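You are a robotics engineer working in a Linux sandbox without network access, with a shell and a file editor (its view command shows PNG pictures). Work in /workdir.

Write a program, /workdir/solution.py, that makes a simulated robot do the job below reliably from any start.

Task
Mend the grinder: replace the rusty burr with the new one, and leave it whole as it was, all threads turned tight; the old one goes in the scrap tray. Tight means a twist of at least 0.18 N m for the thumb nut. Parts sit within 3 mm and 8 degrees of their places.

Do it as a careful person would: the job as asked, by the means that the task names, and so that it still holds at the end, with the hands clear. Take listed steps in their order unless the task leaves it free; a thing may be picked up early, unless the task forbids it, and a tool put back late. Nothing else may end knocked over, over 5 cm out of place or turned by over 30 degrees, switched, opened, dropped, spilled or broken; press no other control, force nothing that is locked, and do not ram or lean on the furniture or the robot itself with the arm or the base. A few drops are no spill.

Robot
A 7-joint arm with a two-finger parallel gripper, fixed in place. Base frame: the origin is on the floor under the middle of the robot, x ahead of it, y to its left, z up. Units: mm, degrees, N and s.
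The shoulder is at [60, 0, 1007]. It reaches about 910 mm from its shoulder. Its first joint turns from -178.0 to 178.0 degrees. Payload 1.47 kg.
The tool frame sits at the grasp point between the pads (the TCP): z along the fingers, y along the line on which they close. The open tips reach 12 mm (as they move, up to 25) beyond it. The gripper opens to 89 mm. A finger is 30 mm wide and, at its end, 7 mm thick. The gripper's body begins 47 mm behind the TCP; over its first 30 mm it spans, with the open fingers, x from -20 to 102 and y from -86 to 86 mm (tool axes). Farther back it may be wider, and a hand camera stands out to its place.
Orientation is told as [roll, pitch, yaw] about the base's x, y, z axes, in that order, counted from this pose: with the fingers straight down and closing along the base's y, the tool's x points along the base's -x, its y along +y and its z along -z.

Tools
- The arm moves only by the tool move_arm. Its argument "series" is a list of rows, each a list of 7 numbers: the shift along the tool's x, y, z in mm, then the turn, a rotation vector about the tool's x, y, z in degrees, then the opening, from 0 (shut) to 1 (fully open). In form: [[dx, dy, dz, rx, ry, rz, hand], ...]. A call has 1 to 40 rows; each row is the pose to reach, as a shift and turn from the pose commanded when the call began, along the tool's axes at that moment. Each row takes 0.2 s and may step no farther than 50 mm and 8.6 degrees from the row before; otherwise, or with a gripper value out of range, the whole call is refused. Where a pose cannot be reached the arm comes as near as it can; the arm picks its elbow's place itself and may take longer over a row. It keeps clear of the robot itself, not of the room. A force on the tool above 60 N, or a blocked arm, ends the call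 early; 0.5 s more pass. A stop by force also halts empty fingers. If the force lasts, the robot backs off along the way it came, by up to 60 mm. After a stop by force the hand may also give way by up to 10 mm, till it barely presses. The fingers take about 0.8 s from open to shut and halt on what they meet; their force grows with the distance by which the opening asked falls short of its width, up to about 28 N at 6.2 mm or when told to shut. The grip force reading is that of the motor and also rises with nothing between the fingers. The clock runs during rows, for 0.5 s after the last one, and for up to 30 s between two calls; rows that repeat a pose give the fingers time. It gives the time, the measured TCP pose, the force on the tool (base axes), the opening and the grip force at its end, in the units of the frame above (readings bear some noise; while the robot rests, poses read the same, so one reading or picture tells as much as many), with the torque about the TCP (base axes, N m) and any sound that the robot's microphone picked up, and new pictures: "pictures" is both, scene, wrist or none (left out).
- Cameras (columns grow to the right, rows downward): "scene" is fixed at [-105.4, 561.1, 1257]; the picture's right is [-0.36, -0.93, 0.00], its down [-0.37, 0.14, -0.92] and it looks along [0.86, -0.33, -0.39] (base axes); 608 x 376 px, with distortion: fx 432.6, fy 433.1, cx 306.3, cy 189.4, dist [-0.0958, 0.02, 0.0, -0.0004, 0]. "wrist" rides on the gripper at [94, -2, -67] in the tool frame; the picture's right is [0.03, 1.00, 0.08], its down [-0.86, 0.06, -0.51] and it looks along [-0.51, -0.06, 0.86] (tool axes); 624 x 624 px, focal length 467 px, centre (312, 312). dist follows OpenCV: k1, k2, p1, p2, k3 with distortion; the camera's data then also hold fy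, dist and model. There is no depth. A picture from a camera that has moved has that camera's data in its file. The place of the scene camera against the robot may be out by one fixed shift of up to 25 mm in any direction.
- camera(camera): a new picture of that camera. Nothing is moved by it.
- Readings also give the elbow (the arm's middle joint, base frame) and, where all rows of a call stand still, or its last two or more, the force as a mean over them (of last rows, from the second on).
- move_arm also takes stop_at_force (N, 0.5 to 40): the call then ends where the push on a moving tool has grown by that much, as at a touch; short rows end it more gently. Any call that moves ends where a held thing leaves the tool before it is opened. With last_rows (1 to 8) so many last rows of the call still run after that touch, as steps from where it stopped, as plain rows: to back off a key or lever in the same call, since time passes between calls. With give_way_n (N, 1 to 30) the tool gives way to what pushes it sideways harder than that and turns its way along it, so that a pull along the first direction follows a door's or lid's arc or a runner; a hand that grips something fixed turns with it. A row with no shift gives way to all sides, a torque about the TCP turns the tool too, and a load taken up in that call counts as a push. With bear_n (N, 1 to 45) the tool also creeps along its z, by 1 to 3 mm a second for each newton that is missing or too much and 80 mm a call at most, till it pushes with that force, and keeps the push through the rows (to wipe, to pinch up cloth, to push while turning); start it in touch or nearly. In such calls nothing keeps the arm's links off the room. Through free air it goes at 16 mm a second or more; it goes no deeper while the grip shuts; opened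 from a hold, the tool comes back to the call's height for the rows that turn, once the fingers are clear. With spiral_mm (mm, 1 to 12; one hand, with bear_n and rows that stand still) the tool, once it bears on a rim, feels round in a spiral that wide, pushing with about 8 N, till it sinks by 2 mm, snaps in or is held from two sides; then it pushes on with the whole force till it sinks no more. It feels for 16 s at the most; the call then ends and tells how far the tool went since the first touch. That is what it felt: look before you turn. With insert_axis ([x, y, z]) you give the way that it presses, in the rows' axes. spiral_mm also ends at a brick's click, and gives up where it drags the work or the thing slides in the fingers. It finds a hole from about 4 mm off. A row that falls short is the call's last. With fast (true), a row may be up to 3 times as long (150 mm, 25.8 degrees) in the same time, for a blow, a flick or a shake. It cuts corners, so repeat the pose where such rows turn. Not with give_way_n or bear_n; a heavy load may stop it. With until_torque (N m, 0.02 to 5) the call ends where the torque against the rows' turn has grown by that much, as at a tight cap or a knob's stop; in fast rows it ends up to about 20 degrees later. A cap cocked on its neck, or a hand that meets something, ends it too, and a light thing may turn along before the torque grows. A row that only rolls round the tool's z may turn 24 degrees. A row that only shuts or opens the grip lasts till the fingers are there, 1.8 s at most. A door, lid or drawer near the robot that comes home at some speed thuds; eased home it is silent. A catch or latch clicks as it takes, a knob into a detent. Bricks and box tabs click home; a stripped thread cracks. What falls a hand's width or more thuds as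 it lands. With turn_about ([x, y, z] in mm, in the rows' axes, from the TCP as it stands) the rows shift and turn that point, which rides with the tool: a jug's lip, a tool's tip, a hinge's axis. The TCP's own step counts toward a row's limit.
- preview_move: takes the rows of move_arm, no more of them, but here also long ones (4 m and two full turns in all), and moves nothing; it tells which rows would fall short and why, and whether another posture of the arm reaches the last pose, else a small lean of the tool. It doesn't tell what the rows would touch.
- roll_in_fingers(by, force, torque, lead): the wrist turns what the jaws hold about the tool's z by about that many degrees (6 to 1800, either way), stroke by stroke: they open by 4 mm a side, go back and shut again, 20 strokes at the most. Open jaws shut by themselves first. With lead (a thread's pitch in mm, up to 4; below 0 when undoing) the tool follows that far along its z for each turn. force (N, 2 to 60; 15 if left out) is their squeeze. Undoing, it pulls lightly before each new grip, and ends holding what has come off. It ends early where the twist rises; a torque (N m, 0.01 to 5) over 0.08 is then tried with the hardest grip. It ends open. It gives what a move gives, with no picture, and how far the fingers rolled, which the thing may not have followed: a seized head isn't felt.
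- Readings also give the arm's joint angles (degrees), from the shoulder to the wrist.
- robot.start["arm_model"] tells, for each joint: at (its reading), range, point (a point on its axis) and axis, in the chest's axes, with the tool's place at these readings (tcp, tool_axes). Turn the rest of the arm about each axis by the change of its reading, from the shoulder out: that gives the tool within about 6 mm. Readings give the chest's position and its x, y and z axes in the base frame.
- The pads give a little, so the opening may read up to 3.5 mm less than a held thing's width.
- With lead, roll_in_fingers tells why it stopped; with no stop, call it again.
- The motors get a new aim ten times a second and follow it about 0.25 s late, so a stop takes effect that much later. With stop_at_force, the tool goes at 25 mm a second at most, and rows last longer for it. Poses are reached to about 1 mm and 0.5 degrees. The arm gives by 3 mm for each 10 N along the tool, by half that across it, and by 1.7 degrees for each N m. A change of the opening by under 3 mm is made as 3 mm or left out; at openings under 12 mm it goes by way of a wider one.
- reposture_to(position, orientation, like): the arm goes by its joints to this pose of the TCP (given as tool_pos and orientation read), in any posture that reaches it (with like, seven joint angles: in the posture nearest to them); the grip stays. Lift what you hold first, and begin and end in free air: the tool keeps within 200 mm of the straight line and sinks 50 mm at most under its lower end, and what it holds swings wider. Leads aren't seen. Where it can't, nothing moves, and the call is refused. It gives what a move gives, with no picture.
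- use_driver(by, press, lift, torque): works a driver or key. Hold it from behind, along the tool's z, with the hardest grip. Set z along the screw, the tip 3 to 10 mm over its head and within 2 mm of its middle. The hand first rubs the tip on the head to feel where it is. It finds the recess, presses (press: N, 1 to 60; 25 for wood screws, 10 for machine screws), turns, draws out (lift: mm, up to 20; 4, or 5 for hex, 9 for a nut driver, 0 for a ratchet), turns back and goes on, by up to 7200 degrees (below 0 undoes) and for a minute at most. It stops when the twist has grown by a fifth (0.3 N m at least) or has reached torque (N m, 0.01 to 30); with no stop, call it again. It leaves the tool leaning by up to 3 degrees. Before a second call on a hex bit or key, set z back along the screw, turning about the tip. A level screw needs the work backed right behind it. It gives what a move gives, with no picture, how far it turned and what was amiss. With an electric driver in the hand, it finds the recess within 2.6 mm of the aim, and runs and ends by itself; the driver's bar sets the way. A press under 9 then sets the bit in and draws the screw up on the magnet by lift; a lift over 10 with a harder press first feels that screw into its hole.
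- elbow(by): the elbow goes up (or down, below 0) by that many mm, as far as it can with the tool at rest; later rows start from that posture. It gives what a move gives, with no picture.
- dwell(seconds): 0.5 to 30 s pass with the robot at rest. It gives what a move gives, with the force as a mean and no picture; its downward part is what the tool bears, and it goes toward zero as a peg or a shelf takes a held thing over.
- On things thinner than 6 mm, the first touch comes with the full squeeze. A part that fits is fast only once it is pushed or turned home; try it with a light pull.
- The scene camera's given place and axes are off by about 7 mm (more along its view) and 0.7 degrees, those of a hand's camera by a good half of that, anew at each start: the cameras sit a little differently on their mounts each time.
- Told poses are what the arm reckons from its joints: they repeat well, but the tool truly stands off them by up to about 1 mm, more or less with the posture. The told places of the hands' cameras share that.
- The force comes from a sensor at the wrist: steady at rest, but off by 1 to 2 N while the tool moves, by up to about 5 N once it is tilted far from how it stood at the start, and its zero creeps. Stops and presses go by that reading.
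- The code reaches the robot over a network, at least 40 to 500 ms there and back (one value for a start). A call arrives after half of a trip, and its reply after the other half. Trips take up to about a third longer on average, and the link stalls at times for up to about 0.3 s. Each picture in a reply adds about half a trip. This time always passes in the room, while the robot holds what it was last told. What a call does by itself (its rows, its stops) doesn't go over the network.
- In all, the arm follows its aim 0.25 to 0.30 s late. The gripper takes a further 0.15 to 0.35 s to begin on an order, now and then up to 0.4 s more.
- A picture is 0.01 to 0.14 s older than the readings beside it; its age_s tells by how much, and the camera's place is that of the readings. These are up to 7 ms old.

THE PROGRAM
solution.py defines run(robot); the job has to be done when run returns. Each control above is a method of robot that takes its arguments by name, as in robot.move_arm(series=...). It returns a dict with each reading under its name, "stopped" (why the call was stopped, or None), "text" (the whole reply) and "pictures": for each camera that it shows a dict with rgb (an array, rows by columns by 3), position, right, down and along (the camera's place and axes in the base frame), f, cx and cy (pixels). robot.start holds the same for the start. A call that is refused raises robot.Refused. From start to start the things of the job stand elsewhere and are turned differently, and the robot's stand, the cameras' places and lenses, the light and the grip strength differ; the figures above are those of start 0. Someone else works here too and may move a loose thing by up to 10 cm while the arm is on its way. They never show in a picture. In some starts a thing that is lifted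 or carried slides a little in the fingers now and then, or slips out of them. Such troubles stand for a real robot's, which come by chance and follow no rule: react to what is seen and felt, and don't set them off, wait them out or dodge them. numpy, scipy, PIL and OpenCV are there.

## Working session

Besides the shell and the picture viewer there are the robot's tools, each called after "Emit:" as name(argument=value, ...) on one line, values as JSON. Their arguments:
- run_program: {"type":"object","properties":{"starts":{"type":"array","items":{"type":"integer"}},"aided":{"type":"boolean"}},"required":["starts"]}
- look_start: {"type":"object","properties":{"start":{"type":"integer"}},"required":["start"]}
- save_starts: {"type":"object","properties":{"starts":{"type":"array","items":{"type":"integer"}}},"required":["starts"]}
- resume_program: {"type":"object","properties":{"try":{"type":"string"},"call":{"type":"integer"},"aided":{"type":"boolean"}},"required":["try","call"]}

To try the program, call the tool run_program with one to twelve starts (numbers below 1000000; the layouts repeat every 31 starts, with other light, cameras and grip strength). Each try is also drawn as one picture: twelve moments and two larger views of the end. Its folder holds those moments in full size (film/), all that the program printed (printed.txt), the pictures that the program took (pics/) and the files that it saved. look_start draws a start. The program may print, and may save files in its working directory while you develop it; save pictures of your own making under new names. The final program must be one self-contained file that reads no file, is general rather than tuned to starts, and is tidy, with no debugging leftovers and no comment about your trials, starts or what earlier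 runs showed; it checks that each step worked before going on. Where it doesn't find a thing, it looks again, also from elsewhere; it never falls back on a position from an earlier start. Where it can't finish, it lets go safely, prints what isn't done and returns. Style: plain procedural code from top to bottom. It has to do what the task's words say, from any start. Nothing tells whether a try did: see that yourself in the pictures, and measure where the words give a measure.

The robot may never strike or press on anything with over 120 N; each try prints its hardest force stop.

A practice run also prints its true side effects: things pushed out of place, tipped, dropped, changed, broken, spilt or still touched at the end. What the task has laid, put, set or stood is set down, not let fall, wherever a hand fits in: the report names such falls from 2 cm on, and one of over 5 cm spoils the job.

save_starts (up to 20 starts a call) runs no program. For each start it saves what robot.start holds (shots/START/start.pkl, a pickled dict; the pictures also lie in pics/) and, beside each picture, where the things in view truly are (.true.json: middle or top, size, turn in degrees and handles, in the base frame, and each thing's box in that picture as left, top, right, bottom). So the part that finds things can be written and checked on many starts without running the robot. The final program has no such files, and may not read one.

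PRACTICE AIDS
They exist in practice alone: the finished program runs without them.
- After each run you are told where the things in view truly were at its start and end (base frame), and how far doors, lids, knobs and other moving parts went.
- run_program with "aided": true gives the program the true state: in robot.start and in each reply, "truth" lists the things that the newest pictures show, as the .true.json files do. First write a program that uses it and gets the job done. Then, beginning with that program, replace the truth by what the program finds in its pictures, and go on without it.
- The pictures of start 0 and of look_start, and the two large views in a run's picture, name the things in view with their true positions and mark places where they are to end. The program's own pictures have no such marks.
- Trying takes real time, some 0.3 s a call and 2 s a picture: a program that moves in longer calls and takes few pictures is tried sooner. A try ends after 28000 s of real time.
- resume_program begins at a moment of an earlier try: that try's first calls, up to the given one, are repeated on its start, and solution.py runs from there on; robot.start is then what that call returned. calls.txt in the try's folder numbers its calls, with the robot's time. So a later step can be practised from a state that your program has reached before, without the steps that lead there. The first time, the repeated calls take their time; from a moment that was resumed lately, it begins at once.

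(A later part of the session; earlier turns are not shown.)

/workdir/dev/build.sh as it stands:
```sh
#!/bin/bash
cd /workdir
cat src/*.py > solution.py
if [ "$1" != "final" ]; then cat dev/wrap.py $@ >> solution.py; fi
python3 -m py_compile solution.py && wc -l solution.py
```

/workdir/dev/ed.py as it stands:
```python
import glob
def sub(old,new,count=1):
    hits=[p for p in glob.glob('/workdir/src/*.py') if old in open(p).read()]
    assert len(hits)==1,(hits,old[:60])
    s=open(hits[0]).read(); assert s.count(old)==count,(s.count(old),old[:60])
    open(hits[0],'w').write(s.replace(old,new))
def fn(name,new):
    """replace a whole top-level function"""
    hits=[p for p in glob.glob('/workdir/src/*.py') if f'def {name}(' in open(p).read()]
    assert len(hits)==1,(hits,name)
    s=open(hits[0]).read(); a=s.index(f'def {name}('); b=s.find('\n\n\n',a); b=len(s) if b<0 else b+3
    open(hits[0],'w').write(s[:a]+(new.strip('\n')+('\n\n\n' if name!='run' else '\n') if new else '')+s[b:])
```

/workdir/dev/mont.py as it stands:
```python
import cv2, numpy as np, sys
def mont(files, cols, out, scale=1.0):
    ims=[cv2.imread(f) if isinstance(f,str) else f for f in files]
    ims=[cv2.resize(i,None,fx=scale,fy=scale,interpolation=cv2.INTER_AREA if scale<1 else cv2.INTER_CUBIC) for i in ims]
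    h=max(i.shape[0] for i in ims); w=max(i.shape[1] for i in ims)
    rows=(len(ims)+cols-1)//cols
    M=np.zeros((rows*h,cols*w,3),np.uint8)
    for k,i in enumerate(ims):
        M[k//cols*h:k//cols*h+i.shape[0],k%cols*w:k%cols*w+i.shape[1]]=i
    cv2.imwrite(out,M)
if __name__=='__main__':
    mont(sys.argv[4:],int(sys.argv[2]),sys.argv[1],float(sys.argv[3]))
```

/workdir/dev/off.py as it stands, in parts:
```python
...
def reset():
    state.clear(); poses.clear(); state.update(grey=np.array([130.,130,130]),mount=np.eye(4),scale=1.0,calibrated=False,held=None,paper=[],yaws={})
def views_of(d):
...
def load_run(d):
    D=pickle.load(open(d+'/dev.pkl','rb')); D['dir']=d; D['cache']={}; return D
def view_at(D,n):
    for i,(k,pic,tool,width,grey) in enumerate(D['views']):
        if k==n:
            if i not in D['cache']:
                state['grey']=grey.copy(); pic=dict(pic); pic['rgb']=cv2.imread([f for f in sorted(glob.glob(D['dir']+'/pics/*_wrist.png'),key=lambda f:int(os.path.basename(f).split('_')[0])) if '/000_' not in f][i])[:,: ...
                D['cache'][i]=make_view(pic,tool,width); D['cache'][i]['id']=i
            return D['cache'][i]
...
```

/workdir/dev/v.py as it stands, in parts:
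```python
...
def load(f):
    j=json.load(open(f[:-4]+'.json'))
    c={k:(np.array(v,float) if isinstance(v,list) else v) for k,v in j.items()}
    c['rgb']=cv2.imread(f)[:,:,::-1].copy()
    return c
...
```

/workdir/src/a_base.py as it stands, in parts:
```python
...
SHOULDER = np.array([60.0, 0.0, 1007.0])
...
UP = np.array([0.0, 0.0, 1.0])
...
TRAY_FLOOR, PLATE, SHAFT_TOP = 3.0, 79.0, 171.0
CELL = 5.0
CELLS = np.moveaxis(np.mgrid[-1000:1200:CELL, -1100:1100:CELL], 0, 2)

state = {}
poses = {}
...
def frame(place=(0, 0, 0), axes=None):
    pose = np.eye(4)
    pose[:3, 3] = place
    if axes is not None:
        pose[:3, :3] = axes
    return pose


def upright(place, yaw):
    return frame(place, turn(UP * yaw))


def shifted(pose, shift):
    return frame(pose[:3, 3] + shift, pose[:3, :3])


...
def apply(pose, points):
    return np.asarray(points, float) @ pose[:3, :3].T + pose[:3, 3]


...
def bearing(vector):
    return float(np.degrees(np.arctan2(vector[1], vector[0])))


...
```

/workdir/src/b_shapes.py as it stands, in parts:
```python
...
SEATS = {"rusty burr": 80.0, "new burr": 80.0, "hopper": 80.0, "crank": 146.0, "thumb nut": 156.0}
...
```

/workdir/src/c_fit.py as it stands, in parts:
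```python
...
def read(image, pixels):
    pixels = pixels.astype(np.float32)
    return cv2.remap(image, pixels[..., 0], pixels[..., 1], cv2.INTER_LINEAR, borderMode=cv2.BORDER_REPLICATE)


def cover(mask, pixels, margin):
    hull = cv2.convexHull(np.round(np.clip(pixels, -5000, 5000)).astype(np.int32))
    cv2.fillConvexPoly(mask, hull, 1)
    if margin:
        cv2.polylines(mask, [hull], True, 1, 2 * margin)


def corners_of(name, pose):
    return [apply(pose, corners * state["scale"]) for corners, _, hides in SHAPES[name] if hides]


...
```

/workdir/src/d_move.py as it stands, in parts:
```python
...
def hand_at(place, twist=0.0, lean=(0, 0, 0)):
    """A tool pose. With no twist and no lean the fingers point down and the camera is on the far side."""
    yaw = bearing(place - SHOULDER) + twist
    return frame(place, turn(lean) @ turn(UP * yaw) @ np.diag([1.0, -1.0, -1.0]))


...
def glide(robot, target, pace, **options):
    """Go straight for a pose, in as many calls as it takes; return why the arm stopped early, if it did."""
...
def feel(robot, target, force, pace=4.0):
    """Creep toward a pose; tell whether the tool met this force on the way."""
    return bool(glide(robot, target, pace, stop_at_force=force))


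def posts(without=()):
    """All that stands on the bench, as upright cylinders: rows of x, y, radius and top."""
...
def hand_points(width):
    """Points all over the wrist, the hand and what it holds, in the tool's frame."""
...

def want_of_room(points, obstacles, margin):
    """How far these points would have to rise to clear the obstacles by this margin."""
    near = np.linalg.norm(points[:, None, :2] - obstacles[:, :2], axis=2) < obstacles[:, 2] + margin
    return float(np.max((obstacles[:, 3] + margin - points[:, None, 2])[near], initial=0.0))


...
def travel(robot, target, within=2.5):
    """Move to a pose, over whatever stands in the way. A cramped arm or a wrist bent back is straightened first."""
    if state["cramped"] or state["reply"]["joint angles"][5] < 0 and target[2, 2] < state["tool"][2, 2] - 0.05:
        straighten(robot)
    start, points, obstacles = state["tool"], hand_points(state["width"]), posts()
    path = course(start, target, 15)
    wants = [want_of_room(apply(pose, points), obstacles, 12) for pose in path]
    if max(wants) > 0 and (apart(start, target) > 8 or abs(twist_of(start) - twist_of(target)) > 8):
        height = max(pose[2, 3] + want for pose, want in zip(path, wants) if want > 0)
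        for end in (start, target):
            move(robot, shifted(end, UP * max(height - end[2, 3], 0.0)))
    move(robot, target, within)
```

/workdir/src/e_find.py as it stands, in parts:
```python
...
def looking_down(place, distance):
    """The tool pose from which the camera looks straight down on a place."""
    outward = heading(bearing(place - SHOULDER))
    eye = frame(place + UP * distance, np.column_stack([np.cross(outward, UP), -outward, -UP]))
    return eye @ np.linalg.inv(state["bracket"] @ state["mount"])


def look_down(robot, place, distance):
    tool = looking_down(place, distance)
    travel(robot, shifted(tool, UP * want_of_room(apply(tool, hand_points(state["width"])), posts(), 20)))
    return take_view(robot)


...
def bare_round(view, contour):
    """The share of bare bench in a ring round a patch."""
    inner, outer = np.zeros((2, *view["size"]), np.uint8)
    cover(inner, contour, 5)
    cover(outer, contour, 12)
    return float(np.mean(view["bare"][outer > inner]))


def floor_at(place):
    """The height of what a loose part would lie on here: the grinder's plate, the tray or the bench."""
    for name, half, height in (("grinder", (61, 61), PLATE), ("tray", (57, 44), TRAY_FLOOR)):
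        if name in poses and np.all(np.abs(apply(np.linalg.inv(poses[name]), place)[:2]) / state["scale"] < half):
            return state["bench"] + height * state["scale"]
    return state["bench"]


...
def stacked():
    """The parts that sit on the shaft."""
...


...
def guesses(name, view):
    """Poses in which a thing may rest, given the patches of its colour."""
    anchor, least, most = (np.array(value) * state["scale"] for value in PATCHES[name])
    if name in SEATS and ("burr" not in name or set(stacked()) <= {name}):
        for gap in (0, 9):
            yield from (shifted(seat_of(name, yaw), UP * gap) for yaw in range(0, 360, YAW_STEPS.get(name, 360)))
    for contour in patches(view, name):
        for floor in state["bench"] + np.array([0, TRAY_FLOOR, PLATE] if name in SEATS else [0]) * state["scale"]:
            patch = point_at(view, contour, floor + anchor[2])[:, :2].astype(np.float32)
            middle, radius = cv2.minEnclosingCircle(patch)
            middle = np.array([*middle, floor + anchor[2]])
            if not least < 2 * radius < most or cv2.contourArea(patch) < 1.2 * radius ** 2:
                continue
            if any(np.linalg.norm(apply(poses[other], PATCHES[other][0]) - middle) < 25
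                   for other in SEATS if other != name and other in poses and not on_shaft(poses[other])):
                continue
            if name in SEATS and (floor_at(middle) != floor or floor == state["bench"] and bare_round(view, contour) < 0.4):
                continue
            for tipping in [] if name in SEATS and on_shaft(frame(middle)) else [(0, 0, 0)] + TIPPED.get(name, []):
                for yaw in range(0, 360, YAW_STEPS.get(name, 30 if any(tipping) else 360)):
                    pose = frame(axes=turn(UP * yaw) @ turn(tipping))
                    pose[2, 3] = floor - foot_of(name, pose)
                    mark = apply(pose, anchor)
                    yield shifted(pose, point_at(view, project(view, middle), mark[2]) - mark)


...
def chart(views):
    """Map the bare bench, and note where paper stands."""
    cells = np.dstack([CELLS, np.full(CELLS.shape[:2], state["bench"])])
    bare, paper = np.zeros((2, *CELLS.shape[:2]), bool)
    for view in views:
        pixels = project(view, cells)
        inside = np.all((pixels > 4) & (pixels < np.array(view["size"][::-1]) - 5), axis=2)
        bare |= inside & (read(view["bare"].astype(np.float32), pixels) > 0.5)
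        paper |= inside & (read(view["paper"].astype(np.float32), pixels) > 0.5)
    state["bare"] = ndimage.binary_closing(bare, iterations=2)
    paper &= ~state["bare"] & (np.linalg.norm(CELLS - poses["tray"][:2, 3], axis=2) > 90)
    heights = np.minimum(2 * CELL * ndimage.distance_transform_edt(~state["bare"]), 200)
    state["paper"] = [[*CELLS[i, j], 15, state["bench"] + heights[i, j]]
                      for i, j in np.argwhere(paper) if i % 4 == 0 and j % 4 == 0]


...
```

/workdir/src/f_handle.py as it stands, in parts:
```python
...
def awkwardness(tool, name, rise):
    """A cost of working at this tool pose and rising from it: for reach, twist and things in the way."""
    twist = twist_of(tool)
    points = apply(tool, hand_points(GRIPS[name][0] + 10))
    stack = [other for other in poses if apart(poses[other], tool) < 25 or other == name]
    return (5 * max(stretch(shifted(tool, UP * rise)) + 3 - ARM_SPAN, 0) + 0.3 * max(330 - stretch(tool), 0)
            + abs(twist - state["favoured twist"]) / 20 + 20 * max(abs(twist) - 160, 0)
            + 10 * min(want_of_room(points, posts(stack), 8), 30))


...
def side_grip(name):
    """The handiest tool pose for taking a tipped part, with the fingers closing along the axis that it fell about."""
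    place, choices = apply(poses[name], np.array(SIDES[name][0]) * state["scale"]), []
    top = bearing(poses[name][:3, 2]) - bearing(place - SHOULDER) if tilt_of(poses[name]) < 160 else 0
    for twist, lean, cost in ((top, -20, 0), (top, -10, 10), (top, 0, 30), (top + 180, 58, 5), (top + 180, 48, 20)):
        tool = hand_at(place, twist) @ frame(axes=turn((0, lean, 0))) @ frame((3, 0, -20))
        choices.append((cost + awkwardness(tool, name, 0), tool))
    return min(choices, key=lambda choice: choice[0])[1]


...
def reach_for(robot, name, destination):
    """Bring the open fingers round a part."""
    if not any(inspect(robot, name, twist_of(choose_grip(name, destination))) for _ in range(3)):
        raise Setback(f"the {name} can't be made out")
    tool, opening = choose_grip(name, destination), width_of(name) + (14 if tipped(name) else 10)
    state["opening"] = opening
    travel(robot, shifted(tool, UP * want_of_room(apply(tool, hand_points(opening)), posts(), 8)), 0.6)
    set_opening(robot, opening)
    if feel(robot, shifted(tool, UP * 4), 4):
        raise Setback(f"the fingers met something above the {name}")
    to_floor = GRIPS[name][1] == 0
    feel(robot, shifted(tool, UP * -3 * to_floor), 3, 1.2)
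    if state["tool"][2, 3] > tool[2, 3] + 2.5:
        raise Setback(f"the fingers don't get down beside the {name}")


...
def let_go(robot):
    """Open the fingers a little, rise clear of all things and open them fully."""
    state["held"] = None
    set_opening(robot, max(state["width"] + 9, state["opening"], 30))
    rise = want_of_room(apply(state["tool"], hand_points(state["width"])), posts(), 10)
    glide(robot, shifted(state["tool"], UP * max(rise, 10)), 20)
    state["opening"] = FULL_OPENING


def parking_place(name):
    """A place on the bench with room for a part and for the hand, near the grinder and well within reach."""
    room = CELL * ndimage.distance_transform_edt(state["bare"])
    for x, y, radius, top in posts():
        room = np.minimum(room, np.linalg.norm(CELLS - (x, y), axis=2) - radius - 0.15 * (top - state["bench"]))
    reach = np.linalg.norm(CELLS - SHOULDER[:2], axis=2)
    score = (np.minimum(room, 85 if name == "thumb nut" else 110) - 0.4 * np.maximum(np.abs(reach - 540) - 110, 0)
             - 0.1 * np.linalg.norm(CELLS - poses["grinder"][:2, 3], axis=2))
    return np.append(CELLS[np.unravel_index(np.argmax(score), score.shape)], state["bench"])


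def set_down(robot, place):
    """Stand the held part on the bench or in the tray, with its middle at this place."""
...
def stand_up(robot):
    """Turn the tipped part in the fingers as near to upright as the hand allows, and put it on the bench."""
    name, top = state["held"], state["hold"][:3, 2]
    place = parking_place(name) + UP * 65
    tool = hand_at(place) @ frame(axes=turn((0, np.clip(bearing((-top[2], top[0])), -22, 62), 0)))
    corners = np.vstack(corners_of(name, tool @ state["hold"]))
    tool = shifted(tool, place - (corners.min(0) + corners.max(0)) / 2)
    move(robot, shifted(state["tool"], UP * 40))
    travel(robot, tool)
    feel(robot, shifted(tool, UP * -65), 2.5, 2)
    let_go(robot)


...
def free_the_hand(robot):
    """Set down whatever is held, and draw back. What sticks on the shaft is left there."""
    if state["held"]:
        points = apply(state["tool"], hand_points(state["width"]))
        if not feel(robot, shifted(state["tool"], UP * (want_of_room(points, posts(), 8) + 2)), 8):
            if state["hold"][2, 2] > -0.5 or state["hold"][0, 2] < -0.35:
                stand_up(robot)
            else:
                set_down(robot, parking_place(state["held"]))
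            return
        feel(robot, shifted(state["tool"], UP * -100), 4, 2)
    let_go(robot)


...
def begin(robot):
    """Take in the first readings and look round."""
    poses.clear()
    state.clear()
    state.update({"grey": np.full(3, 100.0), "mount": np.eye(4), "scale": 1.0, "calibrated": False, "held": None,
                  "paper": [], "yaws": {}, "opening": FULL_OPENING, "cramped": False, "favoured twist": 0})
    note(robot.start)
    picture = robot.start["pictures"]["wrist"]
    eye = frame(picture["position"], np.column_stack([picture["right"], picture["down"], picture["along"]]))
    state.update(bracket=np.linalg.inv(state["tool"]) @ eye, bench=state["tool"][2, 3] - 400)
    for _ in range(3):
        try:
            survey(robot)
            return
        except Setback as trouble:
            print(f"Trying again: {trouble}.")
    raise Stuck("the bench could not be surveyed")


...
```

View /tmp/m.png

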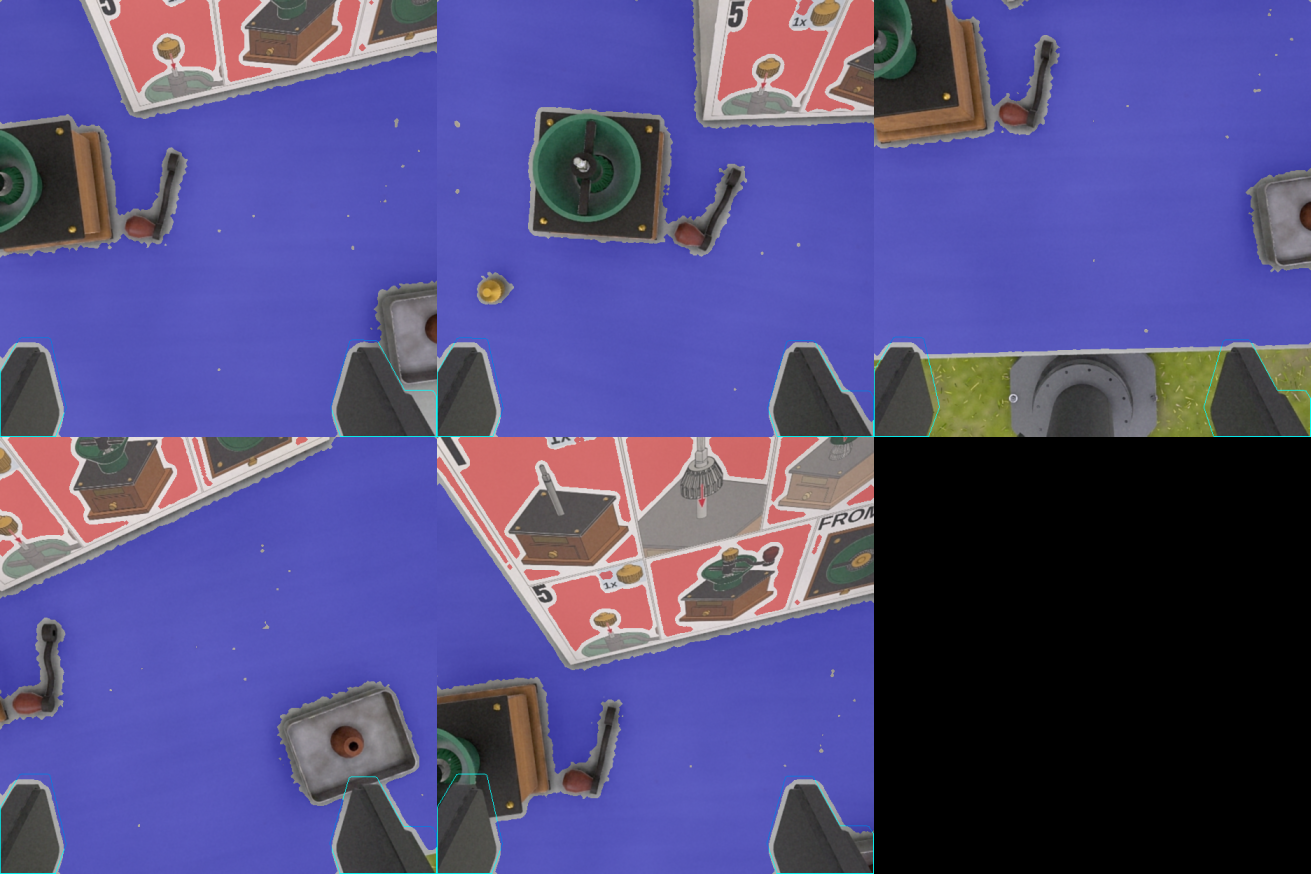

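```bash
cd /workdir && grep -n "posts(\|want_of_room\|CELL" src/*.py && cat > /tmp/e.py <<'E'
exec(open('/workdir/dev/ed.py').read())
sub('''    cover(inner, contour, 5)
    cover(outer, contour, 12)''','''    cover(inner, contour, 10)
    cover(outer, contour, 20)''')
sub('''            if name in SEATS and (floor_at(middle) != floor or floor == state["bench"] and bare_round(view, contour) < 0.4):
                continue
''','''            amid_bench = floor > state["bench"] or bare_round(view, contour) > 0.25
            if name in SEATS and not (floor_at(middle) == floor and amid_bench):
                continue
''')
sub("CELL = 5.0\n","CELL = 3.0\n")
fn('posts','''
def cells_of(points):
    return np.clip(np.round((points[:, :2] - CELLS[0, 0]) / CELL), 0, len(CELLS) - 1).astype(np.int32)


def relief(margin, without=()):
    """A map of the height that clears all things on the bench by this margin."""
    pieces = [corners for name, pose in poses.items() if name != state["held"] and name not in without
              for corners in corners_of(name, pose)]
    heights = np.zeros(CELLS.shape[:2], np.float32)
    for corners in sorted(pieces, key=lambda corners: corners[:, 2].max()):
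        cv2.fillConvexPoly(heights, cv2.convexHull(cells_of(corners)[:, ::-1].copy()), corners[:, 2].max())
    disc = cv2.getStructuringElement(cv2.MORPH_ELLIPSE, (2 * round(margin / CELL) + 1,) * 2)
    return cv2.dilate(np.maximum(heights, state["paper"]), disc) + margin
''')
fn('want_of_room','''
def want_of_room(points, heights):
    """How far these points would have to rise to be above a relief."""
    return max(float(np.max(heights[tuple(cells_of(points).T)] - points[:, 2])), 0.0)


def cleared(tool, width, margin):
    """This tool pose, raised till the hand and what it holds clear all things by a margin."""
    return shifted(tool, UP * want_of_room(apply(tool, hand_points(width)), relief(margin)))
''')
sub('''    start, points, obstacles = state["tool"], hand_points(state["width"]), posts()''','''    start, points, heights = state["tool"], hand_points(state["width"]), relief(12)''')
sub("want_of_room(apply(pose, points), obstacles, 12)","want_of_room(apply(pose, points), heights)")
sub('''    tool = looking_down(place, distance)
    travel(robot, shifted(tool, UP * want_of_room(apply(tool, hand_points(state["width"])), posts(), 20)))
''','''    travel(robot, cleared(looking_down(place, distance), state["width"], 20))
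''')
sub('''    state["paper"] = [[*CELLS[i, j], 15, state["bench"] + heights[i, j]]
                      for i, j in np.argwhere(paper) if i % 4 == 0 and j % 4 == 0]
''','''    state["paper"] = np.float32(ndimage.binary_dilation(paper, iterations=6) * (state["bench"] + 30 + heights))
''')
sub("ndimage.binary_closing(bare, iterations=2)","ndimage.binary_closing(bare, iterations=3)")
sub("want_of_room(points, posts(stack), 8)","want_of_room(points, relief(6, stack))")
sub("travel(robot, shifted(tool, UP * want_of_room(apply(tool, hand_points(opening)), posts(), 8)), 0.6)","travel(robot, cleared(tool, opening, 9), 0.6)")
sub('''    rise = want_of_room(apply(state["tool"], hand_points(state["width"])), posts(), 10)
    glide(robot, shifted(state["tool"], UP * max(rise, 10)), 20)
''','''    glide(robot, cleared(shifted(state["tool"], UP * 10), state["width"], 10), 20)
''')
sub('''        points = apply(state["tool"], hand_points(state["width"]))
        if not feel(robot, shifted(state["tool"], UP * (want_of_room(points, posts(), 8) + 2)), 8):
''','''        if not feel(robot, cleared(shifted(state["tool"], UP * 2), state["width"], 10), 8):
''')
sub('"paper": [], ','"paper": np.float32(0), ')
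fn('parking_place','''
def parking_place():
    """A place on the bench with room for a part and for the hand, near the grinder and well within reach."""
    room = CELL * ndimage.distance_transform_edt(state["bare"] & (relief(15) < state["bench"]))
    reach = np.linalg.norm(CELLS - SHOULDER[:2], axis=2)
    score = (np.minimum(room, 140) - 0.6 * np.maximum(np.abs(reach - 530) - 90, 0)
             - 0.1 * np.linalg.norm(CELLS - poses["grinder"][:2, 3], axis=2))
    return np.append(CELLS[np.unravel_index(np.argmax(score), score.shape)], state["bench"])
''')
sub('parking_place(name) + UP','parking_place() + UP')
sub('parking_place(state["held"])','parking_place()',2)
sub('''    for twist, lean, cost in ((top, -20, 0), (top, -10, 10), (top, 0, 30), (top + 180, 58, 5), (top + 180, 48, 20)):
        tool = hand_at(place, twist) @''','''    for twist, lean, cost in ((0, -20, 0), (0, -10, 10), (0, 0, 30), (0, 25, 70),
                              (180, 58, 5), (180, 48, 20), (180, 0, 50), (180, -15, 70)):
        tool = hand_at(place, top + twist) @''')
E
python3 /tmp/e.py; grep -n "posts(" src/*.py; cat dev/t3.py
```

```text
src/a_base.py:19:CELL = 5.0
src/a_base.py:20:CELLS = np.moveaxis(np.mgrid[-1000:1200:CELL, -1100:1100:CELL], 0, 2)
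src/d_move.py:127:def posts(without=()):
src/d_move.py:148:def want_of_room(points, obstacles, margin):
src/d_move.py:166:    start, points, obstacles = state["tool"], hand_points(state["width"]), posts()
src/d_move.py:168:    wants = [want_of_room(apply(pose, points), obstacles, 12) for pose in path]
src/e_find.py:17:    travel(robot, shifted(tool, UP * want_of_room(apply(tool, hand_points(state["width"])), posts(), 20)))
src/e_find.py:263:    cells = np.dstack([CELLS, np.full(CELLS.shape[:2], state["bench"])])
src/e_find.py:264:    bare, paper = np.zeros((2, *CELLS.shape[:2]), bool)
src/e_find.py:271:    paper &= ~state["bare"] & (np.linalg.norm(CELLS - poses["tray"][:2, 3], axis=2) > 90)
src/e_find.py:272:    heights = np.minimum(2 * CELL * ndimage.distance_transform_edt(~state["bare"]), 200)
src/e_find.py:273:    state["paper"] = [[*CELLS[i, j], 15, state["bench"] + heights[i, j]]
src/f_handle.py:36:            + 10 * min(want_of_room(points, posts(stack), 8), 30))
src/f_handle.py:88:    travel(robot, shifted(tool, UP * want_of_room(apply(tool, hand_points(opening)), posts(), 8)), 0.6)
src/f_handle.py:204:    rise = want_of_room(apply(state["tool"], hand_points(state["width"])), posts(), 10)
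src/f_handle.py:211:    room = CELL * ndimage.distance_transform_edt(state["bare"])
src/f_handle.py:212:    for x, y, radius, top in posts():
src/f_handle.py:213:        room = np.minimum(room, np.linalg.norm(CELLS - (x, y), axis=2) - radius - 0.15 * (top - state["bench"]))
src/f_handle.py:214:    reach = np.linalg.norm(CELLS - SHOULDER[:2], axis=2)
src/f_handle.py:216:             - 0.1 * np.linalg.norm(CELLS - poses["grinder"][:2, 3], axis=2))
src/f_handle.py:217:    return np.append(CELLS[np.unravel_index(np.argmax(score), score.shape)], state["bench"])
src/f_handle.py:228:        state["bare"] &= np.linalg.norm(CELLS - place[:2], axis=2) > 40
src/f_handle.py:295:        if not feel(robot, shifted(state["tool"], UP * (want_of_room(points, posts(), 8) + 2)), 8):
exec(open('/workdir/dev/off.py').read())
import re
from multiprocessing import Pool
def one(d):
    reset(); D=load_run(d); l=[l for l in open(d+'/log.txt') if 'calibrate True' in l][0]; n=int(l.split()[0])
    T=re.findall(r'TRUE \[([-\d.]+), ([-\d.]+)\] z([\d.]+) y([-\d.]+)',l); T=np.array(T,float)
    ns=[v[0] for v in D['views'] if v[0]<=n][-5:]; it=iter(ns)
    g=[f for f in D['fits'] if f[0]==ns[0]][0][2]
    globals().update(move=lambda *a:None,looking_down=lambda *a:None,take_view=lambda r:view_at(D,next(it)))
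    ok=calibrate(None,g); p=poses['grinder']
    return (d[-8:],bool(ok),round(state['scale'],3),np.round([*(p[:2,3]-T[0,:2]),p[2,3]-T[1,2],poses['thumb nut'][2,3]-T[0,2]],1),{k:round(v,1) for k,v in state['yaws'].items()},round(wrap(bearing(poses['hopper'][:3,0])-T[1,3],180),1))
R=Pool(6).map(one,sorted(glob.glob('/workdir/runs/%s_*'%sys.argv[1])))
for r in R: print(*r)
print(np.mean([r[3] for r in R],0),np.std([r[3] for r in R],0))
```

```bash
cd /workdir && cat > /tmp/e.py <<'E'
exec(open('/workdir/dev/ed.py').read())
sub("cleared(tool, opening, 9)","cleared(tool, opening)")
sub('state["width"], 10), 20)','state["width"]), 20)')
sub('state["width"], 10), 8)','state["width"]), 8)')
sub("def cleared(tool, width, margin):","def cleared(tool, width, margin=12):")
E
python3 /tmp/e.py
cat >> dev/off.py <<'E'
def rechart(D):
    n,_,blob=D['snaps'][0]; st,ps=pickle.loads(blob); state.update(st); poses.clear(); poses.update(ps)
    l=[l for l in open(D['dir']+'/log.txt') if 'calibrate True' in l][0]; n=int(l.split()[0])
    ns=[v[0] for v in D['views'] if v[0]<=n][:-3]
    chart([view_at(D,k) for k in ns])
E
sed -i "s/paper=\[\]/paper=np.float32(0)/" dev/off.py
cat > dev/t5.py <<'E'
exec(open('/workdir/dev/off.py').read())
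ims=[]
for d in sorted(glob.glob('/workdir/runs/%s_*'%sys.argv[1])):
    reset(); D=load_run(d); t0=time.time(); rechart(D); t1=time.time(); out=[]
    for n in ('thumb nut','crank','hopper'):
        p=parking_place(); poses[n]=upright(p,bearing(p-SHOULDER))@frame((-42*(n=='crank'),0,0)); out.append((round(np.linalg.norm((p-SHOULDER)[:2])),round(bearing(p-SHOULDER))))
    t2=time.time(); H=relief(0); print(d[-8:],out,'%.2f %.3f'%(t1-t0,time.time()-t2))
    im=np.zeros((*H.shape,3),np.uint8); im[state['bare']]=(120,60,60); m=H>100; im[m,2]=np.clip(H[m]-state['bench']+60,0,255); im[m,1]=90
    c=cells_of(SHOULDER[None])[0]; cv2.circle(im,(int(c[1]),int(c[0])),3,(255,255,255),-1); cv2.circle(im,(int(c[1]),int(c[0])),240,(255,255,255))
    ims.append(im[::-1,::-1][30:430,30:530].copy())
mont(ims,4,'/tmp/m.png',0.7)
E
python3 dev/t5.py 021
```

```text
1_start0 [(619, 59), (616, 22), (566, 49)] 0.58 0.001
1_start1 [(549, 65), (468, 54), (574, 78)] 0.51 0.001
_start13 [(534, 40), (547, 67), (504, 53)] 0.51 0.001
1_start2 [(592, 58), (584, 30), (544, 51)] 0.50 0.001
_start22 [(621, 81), (624, 34), (481, 27)] 0.50 0.001
1_start3 [(678, 56), (571, 35), (597, 51)] 0.50 0.001
1_start4 [(622, 64), (616, 23), (542, 59)] 0.51 0.001
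1_start5 [(620, 37), (607, 76), (476, 42)] 0.51 0.001
1_start6 [(620, 64), (621, 52), (515, 24)] 0.51 0.001
1_start7 [(621, 62), (578, 13), (601, 74)] 0.50 0.001
1_start8 [(620, 63), (620, 52), (621, 76)] 0.50 0.001
1_start9 [(602, 57), (531, 47), (608, 69)] 0.50 0.001
```

View /tmp/m.png

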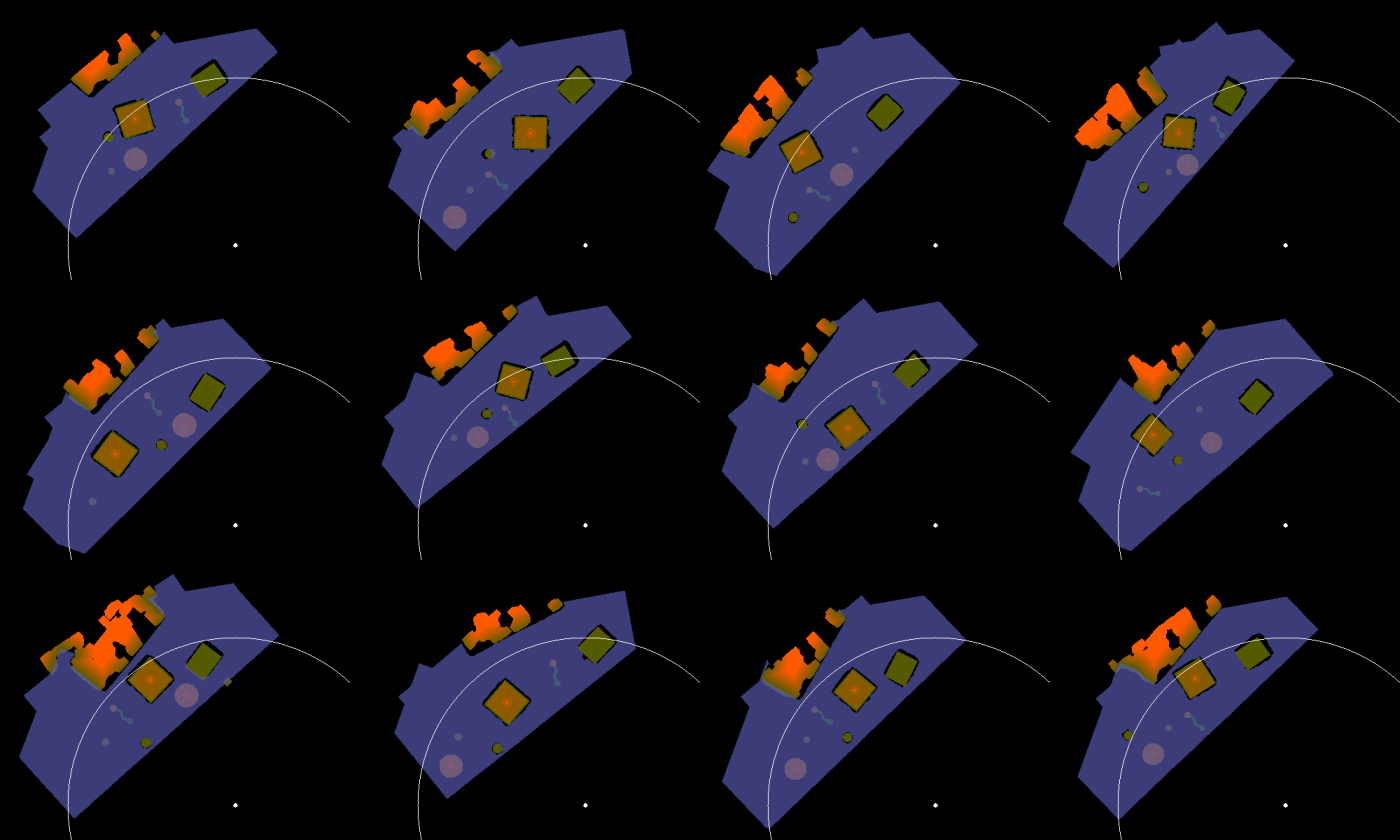

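```bash
cd /workdir && cat > /tmp/e.py <<'E'
exec(open('/workdir/dev/ed.py').read())
fn('parking_place','''
def parking_place(name):
    """A roomy place on the bench, near the grinder and well within reach. The larger parts get the first choice."""
    room = CELL * ndimage.distance_transform_edt(state["bare"] & (relief(15) < state["bench"]))
    cost = (0.8 * np.maximum(np.abs(np.linalg.norm(CELLS - SHOULDER[:2], axis=2) - 535) - 95, 0)
            + 0.1 * np.linalg.norm(CELLS - poses["grinder"][:2, 3], axis=2))
    for part in [part for part in ("hopper", "crank") if part in stacked()] + [name]:
        score = np.minimum(room, 115 if part in ("hopper", "crank") else 100) - cost
        place = CELLS[np.unravel_index(np.argmax(score), score.shape)]
        room = np.minimum(room, np.linalg.norm(CELLS - place, axis=2) - 60)
    return np.append(place, state["bench"])
''')
sub('parking_place() + UP','parking_place(name) + UP')
sub('parking_place())','parking_place(state["held"]))',2)
E
python3 /tmp/e.py; sed -i "s/p=parking_place();/state['held']=n; p=parking_place(n); state['held']=None;/" dev/t5.py; python3 dev/t5.py 021
```

```text
1_start0 [(563, 48), (626, 23), (630, 61)] 0.60 0.001
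1_start1 [(456, 45), (631, 74), (513, 61)] 0.53 0.001
_start13 [(476, 55), (556, 67), (601, 40)] 0.53 0.001
1_start2 [(536, 49), (585, 31), (605, 58)] 0.54 0.001
_start22 [(483, 28), (629, 78), (621, 40)] 0.53 0.001
1_start3 [(602, 17), (571, 35), (631, 54)] 0.52 0.001
1_start4 [(630, 74), (589, 24), (599, 61)] 0.53 0.001
1_start5 [(477, 45), (629, 74), (627, 39)] 0.52 0.001
1_start6 [(515, 24), (597, 69), (627, 52)] 0.52 0.001
1_start7 [(597, 73), (600, 58), (629, 20)] 0.53 0.001
1_start8 [(505, 23), (602, 71), (626, 54)] 0.53 0.001
1_start9 [(524, 45), (609, 70), (629, 55)] 0.53 0.001
```

View /tmp/m.png

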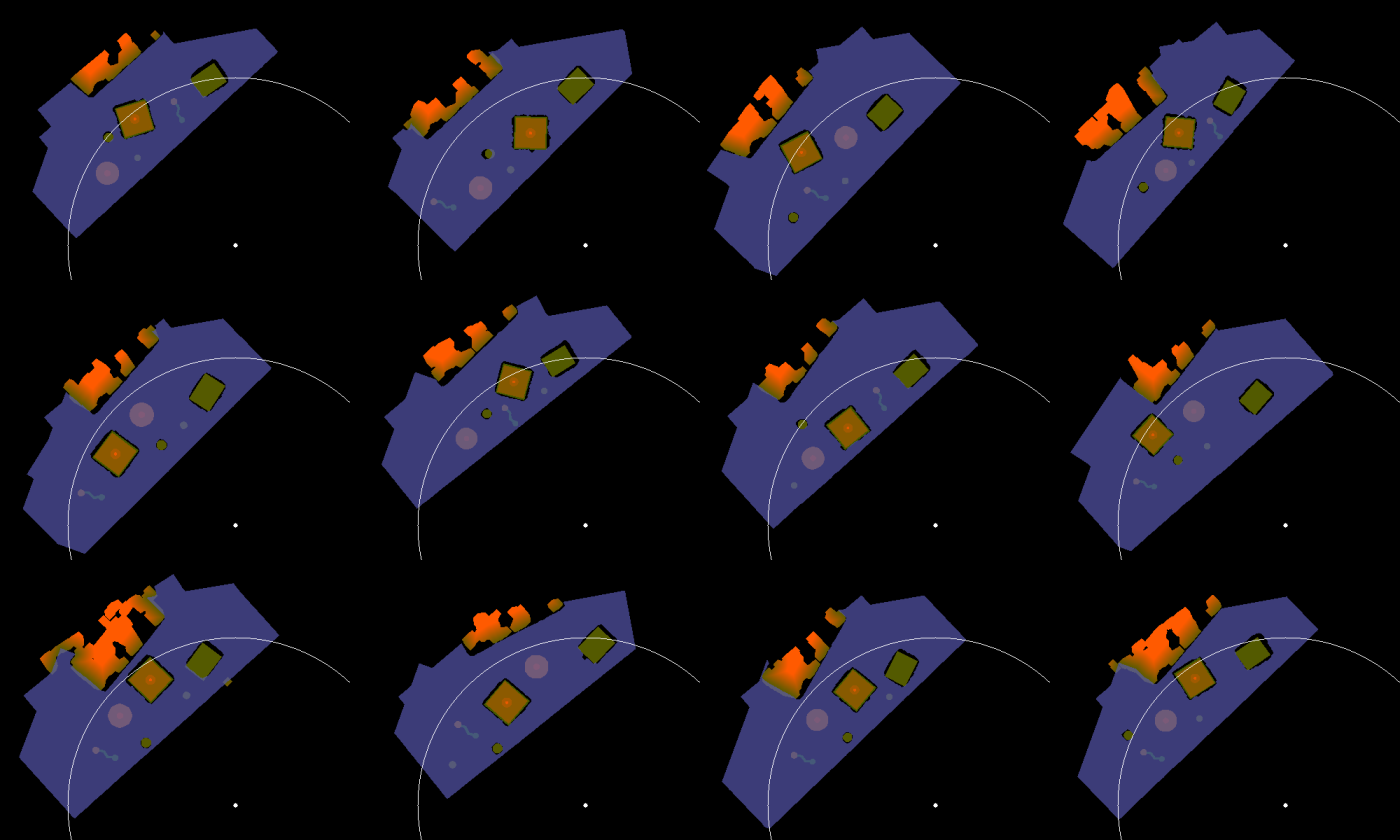

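```bash
cd /workdir && for f in runs/021_*/pics/000_scene.json; do python3 -c "
import json,sys,math; p=json.load(open('$f'))['position']; print([round(x) for x in p], round(math.degrees(math.atan2(p[1],p[0]-60))), end='; ')"; done; echo; cat > /tmp/e.py <<'E'
exec(open('/workdir/dev/ed.py').read())
sub('115 if part in ("hopper", "crank") else 100','100 if part in ("hopper", "crank") else 90')
sub('0.8 * np.maximum(np.abs(np.linalg.norm(CELLS - SHOULDER[:2], axis=2) - 535) - 95, 0)','0.5 * np.maximum(np.abs(np.linalg.norm(CELLS - SHOULDER[:2], axis=2) - 545) - 105, 0)')
E
python3 /tmp/e.py; sed -i "s/round(bearing(p-SHOULDER))))/round(bearing(p-SHOULDER)),round((CELL*ndimage.distance_transform_edt(state['bare']\&(relief(0,[n])<100)))[tuple(cells_of(p[None])[0])])))/" dev/t5.py; python3 dev/t5.py 021; ls runs/021_start3 runs/021_start3/film
```

```text
[-105, 561, 1257] 106; [-408, 924, 1184] 117; [581, -371, 1160] -35; [-992, 796, 1249] 143; [985, -292, 1144] -18; [-47, 593, 1280] 100; [-321, 522, 1114] 126; [-236, 635, 1199] 115; [902, -426, 1126] -27; [-186, 620, 1205] 112; [795, -436, 1281] -31; [-671, 350, 1220] 154; 
1_start0 [(648, 69, 100), (598, 56, 100), (639, 23, 114)] 0.61 0.001
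1_start1 [(648, 56, 90), (670, 39, 102), (492, 59, 102)] 0.53 0.001
_start13 [(676, 36, 103), (563, 42, 110), (547, 64, 110)] 0.51 0.001
1_start2 [(666, 78, 88), (585, 31, 70), (592, 58, 94)] 0.49 0.001
_start22 [(535, 30, 104), (618, 42, 109), (637, 76, 109)] 0.53 0.001
1_start3 [(602, 17, 55), (571, 35, 64), (631, 54, 104)] 0.51 0.001
1_start4 [(639, 73, 93), (597, 60, 114), (583, 24, 104)] 0.53 0.001
1_start5 [(507, 45, 109), (650, 72, 109), (649, 40, 113)] 0.53 0.001
1_start6 [(515, 24, 74), (575, 65, 112), (640, 51, 105)] 0.54 0.001
1_start7 [(574, 72, 91), (587, 57, 112), (621, 21, 106)] 0.51 0.001
1_start8 [(647, 80, 106), (569, 67, 102), (614, 52, 108)] 0.53 0.001
1_start9 [(524, 45, 79), (598, 66, 105), (648, 52, 109)] 0.53 0.001
runs/021_start3:
calls.txt
dev.pkl
film
film.png
log.txt
moves.txt
pics
printed.txt
solution.py

runs/021_start3/film:
00_0s.png
01_27s.png
02_65s.png
03_89s.png
04_116s.png
05_166s.png
06_206s.png
07_288s.png
08_363s.png
09_450s.png
10_624s.png
11_682s.png
```

View /workdir/runs/021_start3/film.png

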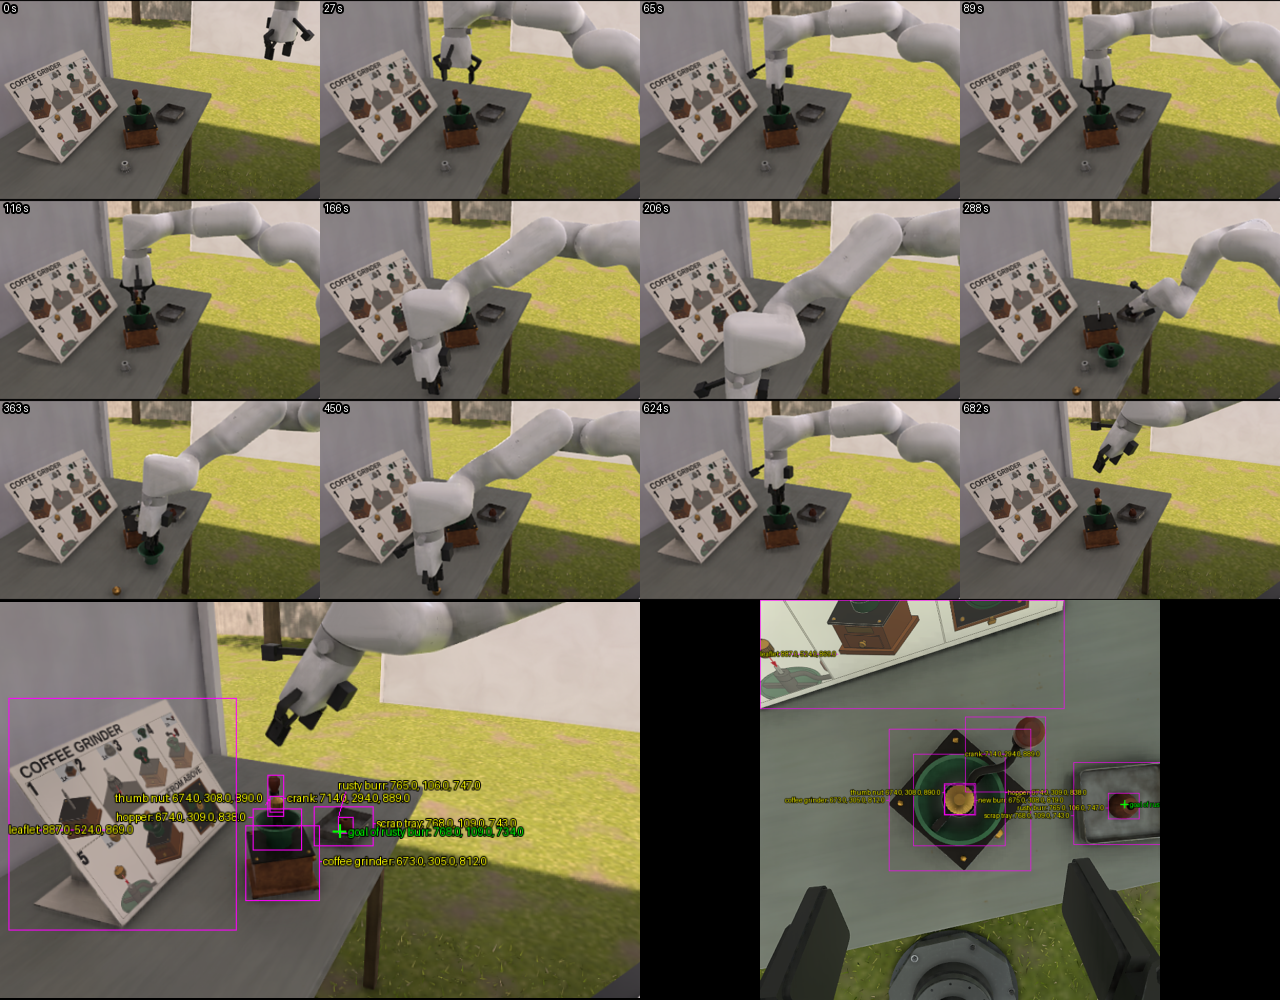

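```bash
cd /workdir && cat > /tmp/e.py <<'E'
exec(open('/workdir/dev/ed.py').read())
sub('''    cost = (0.5 * np.maximum(np.abs(np.linalg.norm(CELLS - SHOULDER[:2], axis=2) - 545) - 105, 0)
            + 0.1 * np.linalg.norm(CELLS - poses["grinder"][:2, 3], axis=2))
''','''    cost = np.interp(np.linalg.norm(CELLS - SHOULDER[:2], axis=2), [300, 430, 600, 690, 780], [100, 0, 0, 14, 100])
    cost += 0.08 * np.linalg.norm(CELLS - poses["grinder"][:2, 3], axis=2)
''')
E
python3 /tmp/e.py; python3 dev/t5.py 021
cat > dev/resume.py <<'E'
import sys,pickle,base64,zlib,json,glob,os
exec(open('/workdir/dev/off.py').read())
R=[];X=[]
for a in sys.argv[1:]:
    if ':' not in a: X.append(a); continue
    t,k=a.split(':'); k=int(k); d='/workdir/runs/'+t; reset(); D=load_run(d)
    n,args,blob=D['snaps'][k]
    st,ps=pickle.loads(blob)
    if st['bare'].shape!=CELLS.shape[:2]:
        rechart(D); st.update(bare=state['bare'],paper=state['paper']); blob=pickle.dumps((st,ps))
    pos=json.load(open(sorted(glob.glob('/workdir/runs/*_'+t.split('_')[1]+'/pics/000_scene.json'))[0]))['position']
    R.append((pickle.loads(blob)[0]['tool'][:3,3].tolist(),pos,n,k,base64.b64encode(zlib.compress(blob))))
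    print(t,'resume at call',n,'after',args)
open('/tmp/res.py','w').write('RESUME=%r\n'%R); os.system('/workdir/dev/build.sh /tmp/res.py '+' '.join(X))
E
python3 dev/resume.py 021_start5:6; sed -n 1,12p runs/022_start5/calls.txt | cut -c1-150
```

```text
1_start0 [(550, 44, 68), (618, 24, 100), (601, 56, 102)] 0.59 0.001
1_start1 [(691, 19, 96), (675, 39, 105), (492, 59, 102)] 0.51 0.001
_start13 [(686, 38, 112), (563, 42, 110), (547, 64, 110)] 0.51 0.001
1_start2 [(584, 30, 64), (685, 79, 100), (592, 58, 94)] 0.50 0.001
_start22 [(484, 28, 95), (596, 78, 106), (604, 42, 107)] 0.52 0.001
1_start3 [(602, 17, 55), (571, 35, 64), (627, 54, 100)] 0.52 0.001
1_start4 [(637, 73, 91), (597, 60, 114), (583, 24, 104)] 0.52 0.001
1_start5 [(463, 47, 108), (599, 72, 111), (600, 40, 113)] 0.52 0.001
1_start6 [(515, 24, 74), (570, 67, 100), (599, 51, 108)] 0.49 0.001
1_start7 [(574, 72, 91), (587, 57, 112), (597, 19, 106)] 0.49 0.001
1_start8 [(640, 81, 93), (575, 68, 106), (610, 53, 108)] 0.49 0.001
1_start9 [(521, 42, 74), (602, 68, 100), (600, 53, 112)] 0.50 0.001
1329 solution.py
021_start5 resume at call 226 after ['hopper', 'shaft']
1 3.5 s reposture_to
2 4.4 s move_arm
3 6.8 s reposture_to
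4 8.5 s move_arm
5 11.1 s reposture_to
6 12.7 s move_arm
7 16.1 s move_arm
8 16.9 s move_arm
9 18.4 s move_arm
10 20.1 s move_arm
11 22.8 s move_arm
12 23.7 s move_arm
```

Emit:
resume_program(try="021_start5", call=238, aided=true)

```text
start 5: the program ran to its end; ended at 862 s after 236 calls; force stops 0; side effects: none; picture: runs/023_start5/film.png
truly, at the start (base frame, mm): coffee grinder middle [444.0, 572.0, 826.0], turned -133.0 degrees; new burr middle [338.0, 463.0, 758.0], turned -33.0 degrees; hopper middle [447.0, 569.0, 851.0], turned -133.0 degrees; crank middle [417.0, 538.0, 899.0], turned -133.0 degrees; thumb nut middle [447.0, 569.0, 905.0], turned 73.0 degrees; mill scrap top [608.0, 127.0, 749.0], turned -42.0 degrees; scrap tray middle [608.0, 127.0, 758.0], turned -42.0 degrees
truly, at the end (base frame, mm): coffee grinder middle [444.0, 572.0, 826.0], turned -133.0 degrees; hopper middle [447.0, 570.0, 851.0], turned -135.0 degrees; crank middle [415.0, 542.0, 902.0], turned -138.0 degrees; thumb nut middle [446.0, 570.0, 903.0], turned 161.0 degrees; rusty burr middle [609.0, 127.0, 762.0], turned -177.0 degrees; mill scrap top [608.0, 127.0, 749.0], turned -42.0 degrees
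Trying again: the fingers missed the crank.
The thumb nut is tightened to 0.3 N m.
[]
```

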